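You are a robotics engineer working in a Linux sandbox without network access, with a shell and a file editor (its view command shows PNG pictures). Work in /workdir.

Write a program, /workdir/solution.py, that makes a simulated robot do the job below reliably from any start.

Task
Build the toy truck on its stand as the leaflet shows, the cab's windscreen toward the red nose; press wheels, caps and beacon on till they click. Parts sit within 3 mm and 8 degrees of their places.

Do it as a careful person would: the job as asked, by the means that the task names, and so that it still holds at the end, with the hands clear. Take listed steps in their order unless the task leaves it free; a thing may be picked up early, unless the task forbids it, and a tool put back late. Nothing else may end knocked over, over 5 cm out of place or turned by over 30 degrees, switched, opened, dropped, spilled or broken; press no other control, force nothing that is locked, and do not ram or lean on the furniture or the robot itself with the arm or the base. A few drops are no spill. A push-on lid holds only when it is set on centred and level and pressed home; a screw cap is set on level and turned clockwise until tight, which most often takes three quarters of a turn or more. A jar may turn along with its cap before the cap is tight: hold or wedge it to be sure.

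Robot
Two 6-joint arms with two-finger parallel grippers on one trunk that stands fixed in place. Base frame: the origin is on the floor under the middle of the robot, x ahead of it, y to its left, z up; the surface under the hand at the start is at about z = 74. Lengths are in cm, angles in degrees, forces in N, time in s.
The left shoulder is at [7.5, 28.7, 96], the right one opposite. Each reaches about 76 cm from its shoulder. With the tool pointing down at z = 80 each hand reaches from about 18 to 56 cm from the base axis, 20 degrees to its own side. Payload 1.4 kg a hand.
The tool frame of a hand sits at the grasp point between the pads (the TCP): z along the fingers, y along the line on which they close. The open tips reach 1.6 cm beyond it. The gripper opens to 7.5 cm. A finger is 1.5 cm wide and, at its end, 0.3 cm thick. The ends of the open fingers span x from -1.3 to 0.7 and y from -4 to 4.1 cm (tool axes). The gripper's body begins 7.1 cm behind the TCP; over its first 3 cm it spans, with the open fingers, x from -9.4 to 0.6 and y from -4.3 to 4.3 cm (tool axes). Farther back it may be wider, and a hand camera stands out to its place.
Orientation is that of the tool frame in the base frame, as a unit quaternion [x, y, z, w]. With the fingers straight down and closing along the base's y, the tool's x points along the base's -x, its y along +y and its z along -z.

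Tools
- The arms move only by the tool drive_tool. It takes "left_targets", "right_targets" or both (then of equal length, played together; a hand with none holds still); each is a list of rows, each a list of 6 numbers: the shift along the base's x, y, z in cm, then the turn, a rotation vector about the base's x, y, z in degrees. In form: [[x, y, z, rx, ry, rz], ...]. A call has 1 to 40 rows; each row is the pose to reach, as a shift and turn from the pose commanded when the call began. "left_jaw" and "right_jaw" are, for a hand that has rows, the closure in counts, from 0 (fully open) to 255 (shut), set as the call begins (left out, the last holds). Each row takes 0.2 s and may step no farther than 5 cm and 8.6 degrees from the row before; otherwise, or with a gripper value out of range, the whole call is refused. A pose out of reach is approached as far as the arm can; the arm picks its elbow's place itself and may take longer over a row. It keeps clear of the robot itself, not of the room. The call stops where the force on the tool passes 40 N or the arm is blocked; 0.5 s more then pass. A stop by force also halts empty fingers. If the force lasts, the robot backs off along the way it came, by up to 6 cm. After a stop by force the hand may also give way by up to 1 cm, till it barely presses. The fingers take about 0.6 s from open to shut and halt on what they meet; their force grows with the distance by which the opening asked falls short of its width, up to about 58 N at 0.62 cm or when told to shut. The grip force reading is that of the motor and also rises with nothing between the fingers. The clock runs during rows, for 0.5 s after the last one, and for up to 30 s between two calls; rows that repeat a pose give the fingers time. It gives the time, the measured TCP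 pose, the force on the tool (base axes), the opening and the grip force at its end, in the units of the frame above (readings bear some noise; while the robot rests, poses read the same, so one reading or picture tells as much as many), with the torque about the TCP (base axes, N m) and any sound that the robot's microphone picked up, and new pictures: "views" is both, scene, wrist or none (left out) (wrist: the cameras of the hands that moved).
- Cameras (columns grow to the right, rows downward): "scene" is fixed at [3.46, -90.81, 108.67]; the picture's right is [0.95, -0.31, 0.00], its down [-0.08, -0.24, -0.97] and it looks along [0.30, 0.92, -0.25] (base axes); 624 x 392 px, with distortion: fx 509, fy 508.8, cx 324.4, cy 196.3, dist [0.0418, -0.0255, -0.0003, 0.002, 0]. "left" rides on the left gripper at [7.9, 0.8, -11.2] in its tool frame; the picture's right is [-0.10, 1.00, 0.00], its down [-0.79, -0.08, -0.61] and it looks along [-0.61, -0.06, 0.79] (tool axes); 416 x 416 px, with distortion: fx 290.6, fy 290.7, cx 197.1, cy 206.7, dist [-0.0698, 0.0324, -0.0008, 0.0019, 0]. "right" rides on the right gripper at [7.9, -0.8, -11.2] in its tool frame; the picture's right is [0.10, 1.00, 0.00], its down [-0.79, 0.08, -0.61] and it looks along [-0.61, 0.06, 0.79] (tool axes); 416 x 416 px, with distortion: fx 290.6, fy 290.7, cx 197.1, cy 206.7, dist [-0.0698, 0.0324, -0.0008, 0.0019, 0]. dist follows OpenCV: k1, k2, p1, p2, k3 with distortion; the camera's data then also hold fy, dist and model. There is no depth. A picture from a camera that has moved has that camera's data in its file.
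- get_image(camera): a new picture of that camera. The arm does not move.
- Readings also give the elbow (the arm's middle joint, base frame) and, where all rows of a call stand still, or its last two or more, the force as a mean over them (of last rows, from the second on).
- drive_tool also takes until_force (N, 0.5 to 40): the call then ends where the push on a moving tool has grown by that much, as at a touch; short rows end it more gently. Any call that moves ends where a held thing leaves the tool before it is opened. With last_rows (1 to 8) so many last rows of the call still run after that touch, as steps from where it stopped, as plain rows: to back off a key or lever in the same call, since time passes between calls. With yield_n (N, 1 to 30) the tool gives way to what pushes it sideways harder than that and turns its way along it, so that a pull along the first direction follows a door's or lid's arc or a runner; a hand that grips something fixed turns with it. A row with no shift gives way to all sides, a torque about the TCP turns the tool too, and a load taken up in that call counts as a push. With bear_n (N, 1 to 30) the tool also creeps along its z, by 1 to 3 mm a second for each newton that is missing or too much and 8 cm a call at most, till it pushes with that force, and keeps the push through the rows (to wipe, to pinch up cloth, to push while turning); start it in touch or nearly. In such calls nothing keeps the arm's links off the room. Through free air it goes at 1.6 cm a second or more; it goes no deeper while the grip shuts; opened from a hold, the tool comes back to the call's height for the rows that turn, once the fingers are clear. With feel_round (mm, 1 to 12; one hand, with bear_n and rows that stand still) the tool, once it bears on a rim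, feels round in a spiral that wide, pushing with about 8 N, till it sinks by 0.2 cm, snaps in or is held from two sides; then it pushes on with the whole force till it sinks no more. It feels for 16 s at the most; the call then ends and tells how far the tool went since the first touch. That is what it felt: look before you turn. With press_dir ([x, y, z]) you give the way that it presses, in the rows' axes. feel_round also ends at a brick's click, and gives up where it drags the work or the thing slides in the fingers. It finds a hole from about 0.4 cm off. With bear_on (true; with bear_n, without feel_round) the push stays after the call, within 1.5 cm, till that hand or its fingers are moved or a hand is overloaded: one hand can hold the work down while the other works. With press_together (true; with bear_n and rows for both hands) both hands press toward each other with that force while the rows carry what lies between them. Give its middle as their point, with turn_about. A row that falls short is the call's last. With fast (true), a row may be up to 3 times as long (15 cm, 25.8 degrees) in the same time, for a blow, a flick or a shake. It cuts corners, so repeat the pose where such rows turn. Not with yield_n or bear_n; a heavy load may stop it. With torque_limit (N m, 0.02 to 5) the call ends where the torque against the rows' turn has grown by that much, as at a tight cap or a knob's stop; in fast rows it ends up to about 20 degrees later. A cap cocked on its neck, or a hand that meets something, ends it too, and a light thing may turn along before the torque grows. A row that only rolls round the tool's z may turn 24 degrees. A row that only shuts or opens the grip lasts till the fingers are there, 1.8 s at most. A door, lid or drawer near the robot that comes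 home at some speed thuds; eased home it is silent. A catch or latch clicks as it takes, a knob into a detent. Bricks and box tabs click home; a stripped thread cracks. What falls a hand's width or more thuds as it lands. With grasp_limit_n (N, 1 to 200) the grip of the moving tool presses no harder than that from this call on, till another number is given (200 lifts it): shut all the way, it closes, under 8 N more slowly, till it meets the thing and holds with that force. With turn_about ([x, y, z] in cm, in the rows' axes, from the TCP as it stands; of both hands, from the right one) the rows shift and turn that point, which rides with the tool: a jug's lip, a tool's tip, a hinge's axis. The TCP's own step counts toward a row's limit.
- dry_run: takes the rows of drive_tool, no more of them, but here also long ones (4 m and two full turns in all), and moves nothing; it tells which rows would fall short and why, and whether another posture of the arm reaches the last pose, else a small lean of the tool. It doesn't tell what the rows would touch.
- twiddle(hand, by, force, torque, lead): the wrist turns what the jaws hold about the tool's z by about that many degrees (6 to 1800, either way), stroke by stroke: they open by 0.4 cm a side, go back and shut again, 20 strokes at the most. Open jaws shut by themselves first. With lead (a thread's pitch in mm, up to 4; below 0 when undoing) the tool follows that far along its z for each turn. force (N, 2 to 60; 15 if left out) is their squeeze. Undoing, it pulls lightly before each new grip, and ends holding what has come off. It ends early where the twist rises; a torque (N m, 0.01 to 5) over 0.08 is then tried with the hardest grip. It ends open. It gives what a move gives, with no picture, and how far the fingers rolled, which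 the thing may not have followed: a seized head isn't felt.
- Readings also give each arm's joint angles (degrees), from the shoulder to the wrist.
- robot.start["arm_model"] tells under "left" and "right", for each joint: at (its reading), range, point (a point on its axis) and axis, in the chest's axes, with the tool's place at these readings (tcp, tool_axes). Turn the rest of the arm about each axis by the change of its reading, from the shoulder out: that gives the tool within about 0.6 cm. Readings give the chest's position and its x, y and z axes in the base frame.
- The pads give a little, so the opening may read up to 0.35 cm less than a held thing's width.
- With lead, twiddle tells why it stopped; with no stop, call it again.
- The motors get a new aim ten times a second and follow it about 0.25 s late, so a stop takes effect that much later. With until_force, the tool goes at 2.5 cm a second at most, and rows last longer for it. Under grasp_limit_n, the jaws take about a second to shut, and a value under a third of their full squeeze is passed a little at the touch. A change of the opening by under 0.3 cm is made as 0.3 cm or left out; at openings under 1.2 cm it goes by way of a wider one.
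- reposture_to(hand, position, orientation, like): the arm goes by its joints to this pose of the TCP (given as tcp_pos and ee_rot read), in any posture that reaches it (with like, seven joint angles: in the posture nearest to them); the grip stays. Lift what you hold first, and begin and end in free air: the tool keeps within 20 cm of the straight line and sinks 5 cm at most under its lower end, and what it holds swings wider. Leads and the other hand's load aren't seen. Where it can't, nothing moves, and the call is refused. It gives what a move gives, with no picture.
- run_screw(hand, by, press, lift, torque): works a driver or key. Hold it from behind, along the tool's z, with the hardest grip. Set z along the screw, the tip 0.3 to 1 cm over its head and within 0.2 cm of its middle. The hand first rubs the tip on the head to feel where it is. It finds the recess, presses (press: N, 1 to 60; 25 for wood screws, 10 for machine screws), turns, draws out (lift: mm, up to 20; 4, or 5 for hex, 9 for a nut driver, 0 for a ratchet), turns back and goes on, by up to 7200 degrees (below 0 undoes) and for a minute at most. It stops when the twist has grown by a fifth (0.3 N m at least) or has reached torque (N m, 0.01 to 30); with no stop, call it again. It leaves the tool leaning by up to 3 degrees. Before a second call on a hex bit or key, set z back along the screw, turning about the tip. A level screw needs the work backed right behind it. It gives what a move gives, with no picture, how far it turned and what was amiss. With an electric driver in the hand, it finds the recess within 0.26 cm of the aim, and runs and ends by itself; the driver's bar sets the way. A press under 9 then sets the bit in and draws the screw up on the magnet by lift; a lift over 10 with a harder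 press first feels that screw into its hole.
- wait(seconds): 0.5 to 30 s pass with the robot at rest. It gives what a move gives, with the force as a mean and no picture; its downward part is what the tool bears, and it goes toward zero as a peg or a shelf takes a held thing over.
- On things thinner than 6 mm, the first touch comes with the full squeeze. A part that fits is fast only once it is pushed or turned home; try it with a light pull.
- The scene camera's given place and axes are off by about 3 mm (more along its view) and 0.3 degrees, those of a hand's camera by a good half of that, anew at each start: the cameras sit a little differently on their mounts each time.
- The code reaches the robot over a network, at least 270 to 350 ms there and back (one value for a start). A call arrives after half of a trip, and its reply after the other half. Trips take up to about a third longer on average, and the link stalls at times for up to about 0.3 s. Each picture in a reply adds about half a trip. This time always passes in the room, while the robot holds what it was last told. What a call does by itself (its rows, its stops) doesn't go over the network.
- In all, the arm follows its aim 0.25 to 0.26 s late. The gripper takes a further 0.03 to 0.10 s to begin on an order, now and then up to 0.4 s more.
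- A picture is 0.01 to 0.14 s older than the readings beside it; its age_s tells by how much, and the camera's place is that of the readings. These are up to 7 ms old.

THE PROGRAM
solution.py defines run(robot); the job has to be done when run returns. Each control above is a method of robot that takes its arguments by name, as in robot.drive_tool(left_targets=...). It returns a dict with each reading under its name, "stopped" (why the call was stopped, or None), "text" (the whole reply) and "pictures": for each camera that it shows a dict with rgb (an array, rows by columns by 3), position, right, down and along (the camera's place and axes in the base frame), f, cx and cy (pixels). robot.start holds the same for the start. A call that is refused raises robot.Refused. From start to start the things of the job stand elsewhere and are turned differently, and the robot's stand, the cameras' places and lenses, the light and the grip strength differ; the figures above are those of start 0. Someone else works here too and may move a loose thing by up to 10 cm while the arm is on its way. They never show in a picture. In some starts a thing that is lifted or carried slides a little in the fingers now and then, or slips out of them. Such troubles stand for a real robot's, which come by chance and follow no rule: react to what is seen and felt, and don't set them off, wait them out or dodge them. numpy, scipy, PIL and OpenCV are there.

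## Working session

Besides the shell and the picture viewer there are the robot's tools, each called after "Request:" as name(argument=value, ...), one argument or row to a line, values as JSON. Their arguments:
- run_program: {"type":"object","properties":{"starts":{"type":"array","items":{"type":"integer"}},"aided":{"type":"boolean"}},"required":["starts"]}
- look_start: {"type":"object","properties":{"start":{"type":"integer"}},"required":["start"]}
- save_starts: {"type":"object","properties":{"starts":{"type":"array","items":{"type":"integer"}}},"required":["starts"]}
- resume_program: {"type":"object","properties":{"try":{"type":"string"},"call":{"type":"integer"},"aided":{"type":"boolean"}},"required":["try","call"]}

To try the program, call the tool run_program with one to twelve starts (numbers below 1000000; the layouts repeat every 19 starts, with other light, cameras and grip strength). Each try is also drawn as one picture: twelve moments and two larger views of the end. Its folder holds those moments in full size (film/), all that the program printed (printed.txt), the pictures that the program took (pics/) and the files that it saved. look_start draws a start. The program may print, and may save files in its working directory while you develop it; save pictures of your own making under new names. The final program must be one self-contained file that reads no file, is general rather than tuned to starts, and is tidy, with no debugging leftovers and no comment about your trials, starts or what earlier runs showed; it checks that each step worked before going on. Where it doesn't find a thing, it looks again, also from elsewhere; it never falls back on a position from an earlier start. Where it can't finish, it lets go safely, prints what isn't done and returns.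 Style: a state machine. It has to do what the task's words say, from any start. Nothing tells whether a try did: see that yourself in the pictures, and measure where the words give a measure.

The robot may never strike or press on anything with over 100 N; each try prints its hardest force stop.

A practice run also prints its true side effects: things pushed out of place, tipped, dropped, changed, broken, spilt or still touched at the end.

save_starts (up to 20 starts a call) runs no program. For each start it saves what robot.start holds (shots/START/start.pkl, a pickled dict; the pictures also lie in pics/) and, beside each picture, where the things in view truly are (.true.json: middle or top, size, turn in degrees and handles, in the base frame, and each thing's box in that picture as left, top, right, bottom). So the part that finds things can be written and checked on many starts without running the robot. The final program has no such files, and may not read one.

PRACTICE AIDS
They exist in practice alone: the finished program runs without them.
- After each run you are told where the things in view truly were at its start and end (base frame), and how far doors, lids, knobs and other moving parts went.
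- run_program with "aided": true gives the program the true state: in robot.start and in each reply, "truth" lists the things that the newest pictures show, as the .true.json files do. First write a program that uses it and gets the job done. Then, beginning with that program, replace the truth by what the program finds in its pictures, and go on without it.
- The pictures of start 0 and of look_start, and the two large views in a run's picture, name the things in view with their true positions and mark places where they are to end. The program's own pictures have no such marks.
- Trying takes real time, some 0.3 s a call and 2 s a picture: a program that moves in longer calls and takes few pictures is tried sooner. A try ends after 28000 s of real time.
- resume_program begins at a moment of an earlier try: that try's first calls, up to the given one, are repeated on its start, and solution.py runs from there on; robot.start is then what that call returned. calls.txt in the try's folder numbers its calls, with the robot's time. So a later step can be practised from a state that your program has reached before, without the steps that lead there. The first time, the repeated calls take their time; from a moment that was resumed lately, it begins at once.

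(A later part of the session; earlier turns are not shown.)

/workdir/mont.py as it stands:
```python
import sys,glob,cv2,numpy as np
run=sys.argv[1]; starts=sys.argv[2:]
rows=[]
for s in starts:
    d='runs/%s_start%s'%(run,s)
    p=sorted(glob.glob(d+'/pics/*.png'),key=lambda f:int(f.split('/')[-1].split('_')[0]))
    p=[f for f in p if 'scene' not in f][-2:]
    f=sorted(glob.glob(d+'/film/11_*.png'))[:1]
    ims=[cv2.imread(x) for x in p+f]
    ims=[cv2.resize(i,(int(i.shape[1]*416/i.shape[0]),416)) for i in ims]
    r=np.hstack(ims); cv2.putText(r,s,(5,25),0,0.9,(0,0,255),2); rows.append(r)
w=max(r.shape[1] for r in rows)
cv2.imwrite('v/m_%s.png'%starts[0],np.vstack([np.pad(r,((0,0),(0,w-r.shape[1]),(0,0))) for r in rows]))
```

Request:
run_program(
  starts=[312,313,314,315,316,317,318,319,320,321,322,323],
  aided=false,
)

```text
start 312: the program ran to its end; ended at 1713 s after 552 calls; force stops 0; side effects: none; picture: runs/040_start312/film.png
truly, at the start (base frame, cm): drive motor middle [50.2, 34.8, 75.6], turned 13.0 degrees; drive motor middle [29.7, 15.4, 76.7], turned 148.0 degrees; drive motor middle [40.5, 26.0, 76.7], turned 78.0 degrees; drive motor middle [55.2, 14.5, 76.7], turned -85.0 degrees; spacer middle [54.0, -35.5, 76.2], turned 113.0 degrees; spacer middle [32.4, -19.8, 76.2], turned -67.0 degrees; spacer middle [38.2, -40.1, 75.1], turned 164.0 degrees; spacer middle [47.3, -26.8, 76.2], turned 53.0 degrees; truck deck middle [34.0, -3.5, 76.6], turned -91.0 degrees; truck cab middle [53.5, -20.1, 77.3], turned 89.0 degrees; battery pack middle [42.5, -22.8, 75.9], turned -104.0 degrees; bottle cap wheel middle [33.7, 31.3, 75.6], turned -44.0 degrees; bottle cap wheel middle [30.0, 22.2, 75.9], turned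 -78.0 degrees; bottle cap wheel middle [60.7, 30.7, 74.8], turned -169.0 degrees; bottle cap wheel middle [42.9, 15.7, 75.9], turned 4.0 degrees; post cap middle [36.3, -23.4, 75.8], turned 31.0 degrees
truly, at the end (base frame, cm): drive motor middle [44.8, 0.8, 78.2], turned -91.0 degrees; drive motor middle [44.7, -7.5, 78.2], turned 89.0 degrees; drive motor middle [51.3, -7.6, 78.2], turned 89.0 degrees; drive motor middle [51.4, 0.7, 78.2], turned -91.0 degrees; spacer middle [46.0, -11.8, 78.2], turned 79.0 degrees; spacer middle [49.8, -11.8, 78.2], turned 27.0 degrees; truck deck middle [48.1, -3.4, 79.9], turned -91.0 degrees; truck cab middle [48.0, -8.0, 82.0], turned -91.0 degrees; battery pack middle [48.1, 0.2, 80.6], turned -91.0 degrees; bottle cap wheel middle [53.0, 2.7, 78.2], turned -91.0 degrees; bottle cap wheel middle [43.4, 2.9, 78.2], turned 89.0 degrees; bottle cap wheel middle [52.7, -9.7, 78.2], turned -91.0 degrees; bottle cap wheel middle [43.1, -9.5, 78.2], turned -91.0 degrees; post cap middle [46.3, 5.0, 80.5], turned 14.0 degrees; post cap middle [46.0, -11.8, 80.5], turned -156.0 degrees; post cap middle [50.1, 4.9, 80.5], turned 108.0 degrees
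Setback: the left hand cannot reach that far.
Setback: the spacer does not go in.

start 313: the program ran to its end; ended at 2253 s after 695 calls; force stops 0; side effects: none; picture: runs/040_start313/film.png
truly, at the start (base frame, cm): drive motor middle [61.8, 45.1, 75.6], turned 111.0 degrees; drive motor middle [58.9, 24.5, 76.7], turned -94.0 degrees; drive motor middle [50.0, 43.5, 76.0], turned 135.0 degrees; drive motor middle [66.1, 28.2, 76.7], turned 8.0 degrees; spacer middle [58.8, -10.3, 76.2], turned 51.0 degrees; spacer middle [49.8, -12.3, 76.2], turned 60.0 degrees; spacer middle [52.0, -33.0, 75.1], turned 11.0 degrees; spacer middle [51.3, -27.1, 76.2], turned 30.0 degrees; truck deck middle [44.0, 6.5, 76.6], turned -91.0 degrees; truck cab middle [64.6, -21.4, 77.3], turned -67.0 degrees; battery pack middle [64.1, -11.1, 75.9], turned 157.0 degrees; bottle cap wheel middle [51.3, 27.2, 75.9], turned 180.0 degrees; bottle cap wheel middle [42.5, 27.7, 75.9], turned 37.0 degrees; bottle cap wheel middle [50.8, 35.0, 75.9], turned -90.0 degrees; bottle cap wheel middle [57.6, 32.8, 75.9], turned 112.0 degrees; post cap middle [54.1, -12.3, 75.8], turned 120.0 degrees
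truly, at the end (base frame, cm): drive motor middle [61.3, 2.4, 78.2], turned 90.0 degrees; drive motor middle [54.7, 2.3, 78.2], turned 90.0 degrees; drive motor middle [54.6, 10.6, 78.2], turned -89.0 degrees; drive motor middle [61.3, 10.7, 78.2], turned -89.0 degrees; truck deck middle [57.9, 6.6, 79.9], turned -89.0 degrees; truck cab middle [58.0, 1.9, 82.0], turned -89.0 degrees; battery pack middle [57.9, 10.1, 80.6], turned 91.0 degrees; bottle cap wheel middle [62.8, 0.4, 78.2], turned -89.0 degrees; bottle cap wheel middle [53.3, 0.3, 78.2], turned 91.0 degrees; bottle cap wheel middle [62.7, 12.8, 78.2], turned -89.0 degrees; bottle cap wheel middle [53.1, 12.7, 78.2], turned -89.0 degrees; post cap middle [56.1, -1.9, 80.5], turned -2.0 degrees; post cap middle [56.0, 14.9, 80.5], turned 151.0 degrees; post cap middle [59.9, -1.9, 80.5], turned 38.0 degrees; post cap middle [59.8, 14.9, 80.5], turned -125.0 degrees; beacon middle [58.0, 1.9, 84.2], turned 149.0 degrees
Setback: the wheel did not click.
Setback: the motor may have left its place.
Setback: the spacer slipped out of the fingers.
Setback: the cap did not click.

start 314: the program ran to its end; ended at 1649 s after 525 calls; force stops 0; side effects: none; picture: runs/040_start314/film.png
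truly, at the start (base frame, cm): drive motor middle [56.1, 21.7, 75.1], turned -100.0 degrees; drive motor middle [31.8, 5.2, 76.7], turned -170.0 degrees; drive motor middle [44.6, 18.9, 76.7], turned -6.0 degrees; drive motor middle [50.2, 9.5, 76.7], turned -85.0 degrees; spacer middle [28.0, -27.9, 76.2], turned 56.0 degrees; spacer middle [22.1, -20.1, 74.6], turned 78.0 degrees; spacer middle [44.5, -32.1, 76.2], turned -23.0 degrees; spacer middle [28.1, -35.7, 76.2], turned 77.0 degrees; truck deck middle [29.0, -8.5, 76.6], turned -91.0 degrees; truck cab middle [49.5, -31.1, 77.3], turned 110.0 degrees; battery pack middle [47.5, -37.5, 75.9], turned 164.0 degrees; bottle cap wheel middle [23.0, 21.5, 75.8], turned -34.0 degrees; bottle cap wheel middle [28.0, 11.0, 75.9], turned -90.0 degrees; bottle cap wheel middle [46.6, 28.5, 74.8], turned 69.0 degrees; bottle cap wheel middle [35.7, 18.1, 75.9], turned 124.0 degrees; post cap middle [55.1, -14.9, 74.6], turned 83.0 degrees
truly, at the end (base frame, cm): drive motor middle [39.6, -12.5, 78.2], turned 89.0 degrees; drive motor middle [39.8, -4.3, 78.2], turned -91.0 degrees; drive motor middle [46.2, -12.7, 78.2], turned 88.0 degrees; drive motor middle [46.5, -4.4, 78.2], turned -92.0 degrees; truck deck middle [43.0, -8.5, 79.9], turned -91.0 degrees; bottle cap wheel middle [38.4, -2.2, 78.2], turned -91.0 degrees; bottle cap wheel middle [47.6, -14.8, 78.2], turned 88.0 degrees; bottle cap wheel middle [38.1, -14.5, 78.2], turned 89.0 degrees; bottle cap wheel middle [48.0, -2.4, 78.2], turned -92.0 degrees; post cap middle [45.1, -0.1, 80.5], turned -35.0 degrees; post cap middle [41.3, 0.0, 80.5], turned 26.0 degrees; red plug middle [46.9, 37.6, 74.6], turned -1.0 degrees; red lead middle [49.0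, 45.8, 74.3]; red plug middle [51.1, 37.6, 74.6], turned -179.0 degrees; black plug middle [54.4, 37.6, 74.6], turned -1.0 degrees; black lead middle [56.5, 45.8, 74.3]
Setback: the cap did not click.

start 315: the program ran to its end; ended at 1761 s after 544 calls; force stops 0; side effects: none; picture: runs/040_start315/film.png
truly, at the start (base frame, cm): drive motor middle [49.5, 43.7, 76.1], turned -82.0 degrees; drive motor middle [53.8, 24.5, 76.7], turned -94.0 degrees; drive motor middle [45.9, 35.0, 76.7], turned -75.0 degrees; drive motor middle [60.2, 24.5, 76.7], turned -85.0 degrees; spacer middle [34.7, -6.0, 76.2], turned -18.0 degrees; spacer middle [38.2, -8.8, 76.2], turned -73.0 degrees; spacer middle [40.5, -19.4, 76.2], turned -84.0 degrees; spacer middle [47.1, -21.7, 76.2], turned -18.0 degrees; truck deck middle [39.0, 6.5, 76.6], turned -91.0 degrees; truck cab middle [57.7, -23.7, 77.3], turned 22.0 degrees; battery pack middle [44.4, -12.6, 75.9], turned -29.0 degrees; bottle cap wheel middle [35.2, 40.4, 75.9], turned 92.0 degrees; bottle cap wheel middle [32.8, 27.5, 75.7], turned 18.0 degrees; bottle cap wheel middle [52.2, 35.3, 75.9], turned -116.0 degrees; bottle cap wheel middle [47.3, 21.3, 75.9], turned -40.0 degrees; post cap middle [58.1, -11.7, 75.8], turned -141.0 degrees
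truly, at the end (base frame, cm): drive motor middle [49.7, 10.7, 78.2], turned -90.0 degrees; drive motor middle [56.4, 10.7, 78.2], turned -90.0 degrees; drive motor middle [49.7, 2.5, 78.2], turned 89.0 degrees; spacer middle [51.1, -1.8, 78.2], turned -8.0 degrees; truck deck middle [53.1, 6.6, 79.9], turned -90.0 degrees; truck cab middle [53.1, 2.0, 82.0], turned -90.0 degrees; battery pack middle [53.2, 10.1, 80.6], turned -90.0 degrees; bottle cap wheel middle [48.2, 0.4, 78.2], turned -91.0 degrees; bottle cap wheel middle [57.9, 12.8, 78.2], turned 90.0 degrees; bottle cap wheel middle [57.8, 0.4, 78.2], turned -90.0 degrees; bottle cap wheel middle [48.3, 12.8, 78.2], turned -90.0 degrees; post cap middle [51.1, -1.8, 80.5], turned -119.0 degrees; post cap middle [51.2, 15.0, 80.5], turned -149.0 degrees; post cap middle [55.0, 14.9, 80.5], turned 55.0 degrees; post cap middle [54.9, -1.9, 80.5], turned -15.0 degrees; beacon middle [53.1, 2.0, 84.2], turned -139.0 degrees

start 316: the program ran to its end; ended at 1605 s after 521 calls; force stops 0; side effects: none; picture: runs/040_start316/film.png
truly, at the start (base frame, cm): drive motor middle [60.2, 25.2, 75.6], turned 100.0 degrees; drive motor middle [31.7, 31.7, 75.6], turned -3.0 degrees; drive motor middle [50.0, 24.2, 76.7], turned -164.0 degrees; drive motor middle [55.8, 13.2, 76.7], turned 40.0 degrees; spacer middle [30.3, 8.2, 76.2], turned 134.0 degrees; spacer middle [54.8, -33.3, 76.2], turned 133.0 degrees; spacer middle [29.4, -42.4, 75.1], turned 133.0 degrees; spacer middle [41.5, -38.3, 75.1], turned 106.0 degrees; truck deck middle [34.0, -3.5, 76.6], turned -91.0 degrees; truck cab middle [50.3, -25.8, 77.3], turned 158.0 degrees; battery pack middle [54.7, -19.0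, 75.9], turned 132.0 degrees; bottle cap wheel middle [32.9, 23.2, 75.9], turned -52.0 degrees; bottle cap wheel middle [29.2, 14.7, 75.9], turned -31.0 degrees; bottle cap wheel middle [49.9, 33.3, 74.8], turned 168.0 degrees; bottle cap wheel middle [40.7, 13.1, 75.9], turned -179.0 degrees; post cap middle [41.1, -19.1, 75.8], turned 28.0 degrees
truly, at the end (base frame, cm): drive motor middle [44.6, 0.6, 78.2], turned -89.0 degrees; drive motor middle [44.7, -7.7, 78.2], turned 91.0 degrees; drive motor middle [51.3, -7.6, 78.2], turned 91.0 degrees; spacer middle [46.2, -11.9, 78.2], turned 63.0 degrees; spacer middle [46.0, 4.9, 78.2], turned -16.0 degrees; spacer middle [50.0, -11.8, 78.2], turned 141.0 degrees; truck deck middle [48.0, -3.5, 79.9], turned -89.0 degrees; truck cab middle [48.1, -8.1, 82.0], turned -89.0 degrees; battery pack middle [47.9, 0.1, 80.6], turned 91.0 degrees; bottle cap wheel middle [52.8, -9.6, 78.2], turned -89.0 degrees; bottle cap wheel middle [43.2, -9.8, 78.2], turned 91.0 degrees; bottle cap wheel middle [43.1, 2.7, 78.2], turned 91.0 degrees; post cap middle [49.9, -11.9, 80.5], turned 24.0 degrees; post cap middle [49.8, 4.9, 80.5], turned -120.0 degrees; post cap middle [46.0, 4.9, 80.5], turned 98.0 degrees; post cap middle [46.1, -11.9, 80.5], turned -1.0 degrees

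start 317: the program ran to its end; ended at 1721 s after 543 calls; force stops 0; side effects: none; picture: runs/040_start317/film.png
truly, at the start (base frame, cm): drive motor middle [60.7, 34.1, 75.6], turned -88.0 degrees; drive motor middle [50.9, 22.5, 76.7], turned 158.0 degrees; drive motor middle [62.7, 40.5, 75.1], turned 56.0 degrees; drive motor middle [32.0, 25.7, 76.7], turned -154.0 degrees; spacer middle [32.0, 19.2, 76.2], turned -157.0 degrees; spacer middle [27.8, -10.2, 75.1], turned 139.0 degrees; spacer middle [31.1, -32.0, 75.1], turned -126.0 degrees; spacer middle [43.9, -25.8, 76.2], turned -146.0 degrees; truck deck middle [34.0, 6.5, 76.6], turned -91.0 degrees; truck cab middle [42.6, -13.8, 77.3], turned -98.0 degrees; battery pack middle [53.7, -10.5, 75.9], turned -105.0 degrees; bottle cap wheel middle [31.3, 40.9, 75.8], turned -76.0 degrees; bottle cap wheel middle [34.3, 33.8, 75.9], turned 77.0 degrees; bottle cap wheel middle [44.0, 37.8, 75.9], turned -60.0 degrees; bottle cap wheel middle [41.5, 29.5, 75.9], turned 8.0 degrees; post cap middle [27.2, -7.4, 74.6], turned -87.0 degrees
truly, at the end (base frame, cm): drive motor middle [44.8, 2.3, 78.2], turned 90.0 degrees; drive motor middle [44.7, 10.6, 78.2], turned -90.0 degrees; drive motor middle [51.3, 10.6, 78.2], turned -89.0 degrees; spacer middle [46.1, 14.8, 78.2], turned 178.0 degrees; spacer middle [46.2, -2.0, 78.2], turned 13.0 degrees; truck deck middle [48.1, 6.4, 79.9], turned -90.0 degrees; truck cab middle [48.1, 1.8, 82.0], turned -90.0 degrees; battery pack middle [48.1, 10.0, 80.6], turned 90.0 degrees; bottle cap wheel middle [43.3, 0.2, 78.2], turned 90.0 degrees; bottle cap wheel middle [52.8, 12.7, 78.2], turned 90.0 degrees; bottle cap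 wheel middle [43.2, 12.7, 78.2], turned 90.0 degrees; bottle cap wheel middle [52.8, 0.3, 78.2], turned 90.0 degrees; post cap middle [50.0, -1.9, 80.5], turned 120.0 degrees; post cap middle [49.9, 14.9, 80.5], turned 125.0 degrees; post cap middle [46.2, -2.0, 80.5], turned -52.0 degrees; post cap middle [46.1, 14.8, 80.5], turned 123.0 degrees
Setback: the cab may have left its place.
Setback: the cab does not sit in its place.

start 318: the program ran to its end; ended at 1693 s after 551 calls; force stops 0; side effects: none; picture: runs/040_start318/film.png
truly, at the start (base frame, cm): drive motor middle [46.0, 26.6, 76.4], turned 94.0 degrees; drive motor middle [47.2, 13.0, 76.7], turned -117.0 degrees; drive motor middle [54.3, 27.7, 76.2], turned 107.0 degrees; drive motor middle [55.8, 15.6, 76.7], turned -78.0 degrees; spacer middle [27.5, -33.6, 75.1], turned 2.0 degrees; spacer middle [53.0, -38.9, 76.2], turned 124.0 degrees; spacer middle [41.1, -44.3, 75.1], turned -42.0 degrees; spacer middle [37.9, -43.2, 75.1], turned 63.0 degrees; truck deck middle [34.0, -8.5, 76.6], turned -91.0 degrees; truck cab middle [40.9, -24.8, 77.3], turned -83.0 degrees; battery pack middle [54.0, -32.0, 75.9], turned -84.0 degrees; bottle cap wheel middle [29.6, 21.1, 75.9], turned 41.0 degrees; bottle cap wheel middle [30.7, 10.0, 75.9], turned 20.0 degrees; bottle cap wheel middle [36.6, 27.4, 75.4], turned 110.0 degrees; bottle cap wheel middle [40.7, 15.5, 75.9], turned -17.0 degrees; post cap middle [33.3, 3.4, 75.8], turned 110.0 degrees
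truly, at the end (base frame, cm): drive motor middle [44.7, -4.4, 78.2], turned -91.0 degrees; drive motor middle [44.7, -12.7, 78.2], turned 90.0 degrees; drive motor middle [51.3, -12.8, 78.2], turned 90.0 degrees; drive motor middle [51.3, -4.4, 78.2], turned -90.0 degrees; spacer middle [49.9, -17.0, 78.2], turned 116.0 degrees; spacer middle [46.1, -17.0, 78.2], turned 150.0 degrees; truck deck middle [48.1, -8.6, 79.9], turned -90.0 degrees; truck cab middle [48.1, -13.2, 82.0], turned -90.0 degrees; battery pack middle [48.1, -5.0, 80.6], turned -90.0 degrees; bottle cap wheel middle [52.8, -14.8, 78.2], turned 90.0 degrees; bottle cap wheel middle [43.2, -14.7, 78.2], turned -90.0 degrees; bottle cap wheel middle [43.3, -2.3, 78.2], turned -90.0 degrees; bottle cap wheel middle [52.9, -2.4, 78.2], turned 90.0 degrees; post cap middle [49.9, -17.0, 80.5], turned 12.0 degrees; post cap middle [46.1, -16.9, 80.5], turned 110.0 degrees; post cap middle [46.2, -0.1, 80.5], turned -124.0 degrees
Setback: the wheel does not go in.

start 319: the program ran to its end; ended at 1659 s after 504 calls; force stops 0; side effects: none; picture: runs/040_start319/film.png
truly, at the start (base frame, cm): drive motor middle [41.4, 22.5, 76.7], turned -177.0 degrees; drive motor middle [48.4, 5.9, 76.7], turned 76.0 degrees; drive motor middle [61.1, 25.7, 75.6], turned 154.0 degrees; drive motor middle [55.6, 6.9, 76.7], turned 159.0 degrees; spacer middle [25.8, -12.1, 74.6], turned 91.0 degrees; spacer middle [35.3, -28.7, 76.2], turned -116.0 degrees; spacer middle [41.0, -39.2, 76.2], turned 173.0 degrees; spacer middle [32.7, -48.4, 75.1], turned -128.0 degrees; truck deck middle [34.0, -8.5, 76.6], turned -91.0 degrees; truck cab middle [46.5, -26.5, 77.3],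 turned -174.0 degrees; battery pack middle [52.7, -29.2, 75.9], turned -159.0 degrees; bottle cap wheel middle [33.4, 29.2, 74.8], turned -118.0 degrees; bottle cap wheel middle [32.7, 19.6, 75.9], turned -124.0 degrees; bottle cap wheel middle [60.9, 18.8, 74.8], turned -114.0 degrees; bottle cap wheel middle [42.8, 17.1, 75.9], turned -76.0 degrees; post cap middle [40.3, -26.0, 75.8], turned -173.0 degrees
truly, at the end (base frame, cm): drive motor middle [44.7, -12.7, 78.2], turned 90.0 degrees; drive motor middle [44.7, -4.3, 78.2], turned -89.0 degrees; drive motor middle [51.2, -4.3, 78.2], turned -90.0 degrees; drive motor middle [51.3, -12.6, 78.2], turned 90.0 degrees; spacer middle [49.9, 0.0, 78.2], turned 13.0 degrees; spacer middle [46.1, -16.8, 78.2], turned -36.0 degrees; spacer middle [49.9, -16.9, 78.2], turned -106.0 degrees; truck deck middle [48.0, -8.4, 79.9], turned -90.0 degrees; truck cab middle [48.0, -13.0, 82.0], turned -90.0 degrees; battery pack middle [48.0, -4.8, 80.6], turned -90.0 degrees; bottle cap wheel middle [43.1, -2.3, 78.2], turned 91.0 degrees; bottle cap wheel middle [52.8, -14.7, 78.2], turned -90.0 degrees; bottle cap wheel middle [52.7, -2.3, 78.2], turned -90.0 degrees; bottle cap wheel middle [43.2, -14.7, 78.2], turned 90.0 degrees; post cap middle [46.1, -16.9, 80.5], turned -169.0 degrees; post cap middle [46.1, -0.1, 80.5], turned -131.0 degrees
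Setback: the wheel is not to be seen clearly.

start 320: the program ran to its end; ended at 1760 s after 556 calls; force stops 0; side effects: none; picture: runs/040_start320/film.png
truly, at the start (base frame, cm): drive motor middle [49.5, 30.0, 76.7], turned -75.0 degrees; drive motor middle [53.9, 19.5, 76.7], turned -94.0 degrees; drive motor middle [60.1, 29.3, 76.7], turned -1.0 degrees; drive motor middle [60.1, 16.0, 76.7], turned 52.0 degrees; spacer middle [32.8, -5.5, 75.1], turned 106.0 degrees; spacer middle [32.7, -21.2, 75.1], turned -83.0 degrees; spacer middle [43.2, -24.5, 76.2], turned -128.0 degrees; spacer middle [51.3, -35.2, 75.1], turned -174.0 degrees; truck deck middle [39.0, 1.5, 76.6], turned -91.0 degrees; truck cab middle [50.2, -14.3, 77.3], turned -96.0 degrees; battery pack middle [58.8, -20.5, 75.9], turned -130.0 degrees; bottle cap wheel middle [37.9, 38.1, 74.8], turned 41.0 degrees; bottle cap wheel middle [40.3, 20.8, 75.9], turned 0.0 degrees; bottle cap wheel middle [53.4, 37.8, 74.8], turned -53.0 degrees; bottle cap wheel middle [47.8, 18.4, 75.9], turned -112.0 degrees; post cap middle [41.1, -19.1, 75.8], turned -48.0 degrees
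truly, at the end (base frame, cm): drive motor middle [56.4, 5.7, 78.2], turned -91.0 degrees; drive motor middle [49.7, -2.6, 78.2], turned 90.0 degrees; drive motor middle [56.3, -2.6, 78.2], turned 89.0 degrees; drive motor middle [49.8, 5.8, 78.2], turned -90.0 degrees; spacer middle [54.9, -6.8, 78.2], turned 76.0 degrees; spacer middle [51.1, -6.8, 78.2], turned -74.0 degrees; truck deck middle [53.1, 1.6, 79.9], turned -90.0 degrees; truck cab middle [53.1, -3.0, 82.0], turned -90.0 degrees; battery pack middle [53.2, 5.2, 80.6], turned 90.0 degrees; bottle cap wheel middle [48.3, 7.8, 78.2], turned 90.0 degrees; bottle cap wheel middle [48.2, -4.6, 78.2], turned 90.0 degrees; bottle cap wheel middle [57.8, -4.6, 78.2], turned 90.0 degrees; bottle cap wheel middle [57.9, 7.7, 78.2], turned -91.0 degrees; post cap middle [51.2, 10.0, 80.5], turned 160.0 degrees; post cap middle [51.1, -6.8, 80.5], turned 60.0 degrees; post cap middle [54.9, -6.9, 80.5], turned 88.0 degrees

start 321: the program ran to its end; ended at 1776 s after 537 calls; force stops 0; side effects: none; picture: runs/040_start321/film.png
truly, at the start (base frame, cm): drive motor middle [49.1, 33.8, 75.6], turned 25.0 degrees; drive motor middle [37.2, 22.8, 76.7], turned -162.0 degrees; drive motor middle [63.0, 27.0, 76.7], turned -178.0 degrees; drive motor middle [60.2, 14.5, 76.7], turned -85.0 degrees; spacer middle [33.6, -24.6, 76.2], turned -109.0 degrees; spacer middle [42.0, -24.9, 76.2], turned -23.0 degrees; spacer middle [40.9, -32.4, 76.2], turned -72.0 degrees; spacer middle [53.3, -31.2, 76.2], turned -179.0 degrees; truck deck middle [39.0, -3.5, 76.6], turned -91.0 degrees; truck cab middle [57.1, -24.6, 77.3], turned -33.0 degrees; battery pack middle [46.2, -23.7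, 75.9], turned -92.0 degrees; bottle cap wheel middle [34.7, 28.9, 75.9], turned -107.0 degrees; bottle cap wheel middle [39.1, 13.6, 75.9], turned -37.0 degrees; bottle cap wheel middle [48.4, 26.2, 75.9], turned -118.0 degrees; bottle cap wheel middle [46.8, 11.3, 75.9], turned 35.0 degrees; post cap middle [38.7, -26.2, 75.8], turned -52.0 degrees
truly, at the end (base frame, cm): drive motor middle [49.8, 0.8, 78.2], turned -92.0 degrees; drive motor middle [49.7, -7.5, 78.2], turned 89.0 degrees; drive motor middle [56.3, -7.6, 78.2], turned 89.0 degrees; drive motor middle [56.4, 0.6, 78.2], turned -91.0 degrees; truck deck middle [53.0, -3.4, 79.9], turned -91.0 degrees; truck cab middle [53.0, -7.9, 82.0], turned -91.0 degrees; battery pack middle [53.1, 0.2, 80.6], turned -91.0 degrees; bottle cap wheel middle [48.4, 2.9, 78.2], turned 88.0 degrees; bottle cap wheel middle [57.9, 2.7, 78.2], turned -91.0 degrees; bottle cap wheel middle [48.2, -9.5, 78.2], turned 89.0 degrees; bottle cap wheel middle [57.7, -9.7, 78.2], turned 89.0 degrees; post cap middle [54.8, -11.9, 80.5], turned 112.0 degrees; post cap middle [51.0, -11.8, 80.5], turned -104.0 degrees; post cap middle [51.3, 5.0, 80.5], turned -163.0 degrees; post cap middle [55.1, 4.9, 80.5], turned 57.0 degrees; beacon middle [53.0, -7.9, 84.2], turned 160.0 degrees

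start 322: the program ran to its end; ended at 1689 s after 531 calls; force stops 0; side effects: none; picture: runs/040_start322/film.png
truly, at the start (base frame, cm): drive motor middle [33.7, 29.5, 75.6], turned 28.0 degrees; drive motor middle [43.9, 9.5, 76.7], turned -94.0 degrees; drive motor middle [56.6, 19.0, 75.6], turned -54.0 degrees; drive motor middle [50.2, 9.5, 76.7], turned -85.0 degrees; spacer middle [53.4, -18.4, 76.2], turned -18.0 degrees; spacer middle [22.7, -25.4, 75.1], turned 78.0 degrees; spacer middle [41.4, -31.8, 76.2], turned 21.0 degrees; spacer middle [23.9, -44.8, 75.1], turned -9.0 degrees; truck deck middle [29.0, -8.5, 76.6], turned -91.0 degrees; truck cab middle [39.5, -24.1, 77.3], turned 65.0 degrees; battery pack middle [28.4, -27.0, 75.9], turned -68.0 degrees; bottle cap wheel middle [27.8, 21.9, 75.9], turned 98.0 degrees; bottle cap wheel middle [38.4, 7.1, 75.9], turned 173.0 degrees; bottle cap wheel middle [49.1, 29.6, 74.8], turned 177.0 degrees; bottle cap wheel middle [37.9, 16.8, 75.9], turned 127.0 degrees; post cap middle [23.7, -28.4, 75.8], turned -37.0 degrees
truly, at the end (base frame, cm): drive motor middle [39.7, -4.3, 78.2], turned -90.0 degrees; drive motor middle [39.7, -12.6, 78.2], turned 90.0 degrees; drive motor middle [46.3, -12.6, 78.2], turned 90.0 degrees; truck deck middle [42.9, -8.4, 79.9], turned -90.0 degrees; truck cab middle [42.9, -13.1, 82.0], turned -90.0 degrees; bottle cap wheel middle [47.8, -14.7, 78.2], turned -90.0 degrees; bottle cap wheel middle [38.2, -2.2, 78.2], turned 90.0 degrees; bottle cap wheel middle [38.2, -14.7, 78.2], turned 90.0 degrees; bottle cap wheel middle [47.8, -2.3, 78.2], turned 90.0 degrees; duster middle [54.9, -60.3, 75.7], its own corners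 [[49.4, -58.3, 74.3], [52.6, -67.1, 74.3], [65.3, -68.0, 74.3], [56.5, -45.2, 74.6]], 46% lying open
Setback: the left hand cannot reach that far.

start 323: the program ran to its end; ended at 1982 s after 615 calls; force stops 0; side effects: none; picture: runs/040_start323/film.png
truly, at the start (base frame, cm): drive motor middle [36.8, 27.0, 76.7], turned -163.0 degrees; drive motor middle [45.0, 12.2, 76.7], turned 100.0 degrees; drive motor middle [55.2, 33.3, 75.6], turned 73.0 degrees; drive motor middle [50.2, 14.5, 76.7], turned -85.0 degrees; spacer middle [21.6, -25.3, 74.6], turned 93.0 degrees; spacer middle [23.7, -21.1, 76.2], turned 123.0 degrees; spacer middle [41.7, -39.2, 75.1], turned 164.0 degrees; spacer middle [42.7, -28.6, 76.2], turned -95.0 degrees; truck deck middle [29.0, -3.5, 76.6], turned -91.0 degrees; truck cab middle [48.2, -35.5, 77.3], turned 166.0 degrees; battery pack middle [31.9, -18.9, 75.9], turned 12.0 degrees; bottle cap wheel middle [26.7, 21.5, 75.9], turned -105.0 degrees; bottle cap wheel middle [24.2, 11.0, 75.9], turned 102.0 degrees; bottle cap wheel middle [36.5, 34.7, 74.8], turned -60.0 degrees; bottle cap wheel middle [35.8, 16.0, 75.9], turned -90.0 degrees; post cap middle [55.7, -9.7, 74.9], turned 34.0 degrees
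truly, at the end (base frame, cm): drive motor middle [46.3, 0.6, 78.2], turned -91.0 degrees; drive motor middle [39.7, 0.7, 78.2], turned -91.0 degrees; truck deck middle [42.9, -3.6, 79.9], turned -91.0 degrees; truck cab middle [42.9, -8.2, 82.0], turned -90.0 degrees; battery pack middle [43.0, 0.1, 80.6], turned 90.0 degrees; bottle cap wheel middle [47.7, -9.8, 78.2], turned 89.0 degrees; bottle cap wheel middle [38.2, 2.8, 78.2], turned 89.0 degrees; bottle cap wheel middle [47.9, 2.6, 78.2], turned 91.0 degrees; post cap middle [45.0, 4.9, 80.5], turned -178.0 degrees; post cap middle [41.2, 4.9, 80.5], turned -164.0 degrees; beacon middle [42.9, -8.2, 84.2], turned -100.0 degrees; red plug middle [46.9, 42.6, 74.6], turned -1.0 degrees; red lead middle [49.0, 50.8, 74.3]; red plug middle [51.1, 42.6, 74.6], turned -179.0 degrees; black plug middle [54.4, 42.6, 74.6], turned -1.0 degrees; duster middle [54.9, -55.3, 75.7], its own corners [[49.4, -53.2, 74.3], [52.7, -62.1, 74.3], [65.3, -63.0, 74.3], [56.6, -40.2, 74.6]], 46% lying open
Setback: the beacon did not click.
Setback: the cab may have left its place.
Setback: the cab does not sit in its place.
Setback: the beacon did not click.
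```

```bash
cd /workdir; python3 mont.py 040 312 313 314; python3 mont.py 040 315 316 317; python3 mont.py 040 318 319 320; python3 mont.py 040 321 322 323; ls runs/040_start323/pics | sort -n | tail -60 | grep png | tr '\n' ' '
```

```text
637_right.png 638_right.png 639_right.png 640_right.png 641_right.png 645_right.png 646_right.png 648_right.png 649_right.png 650_right.png 651_right.png 652_right.png 653_right.png 657_right.png 660_right.png 661_right.png 662_right.png 663_right.png 664_right.png 667_right.png 668_right.png 669_right.png 670_right.png 671_right.png 672_right.png 673_right.png 674_right.png 678_right.png 679_right.png 680_right.png 
```

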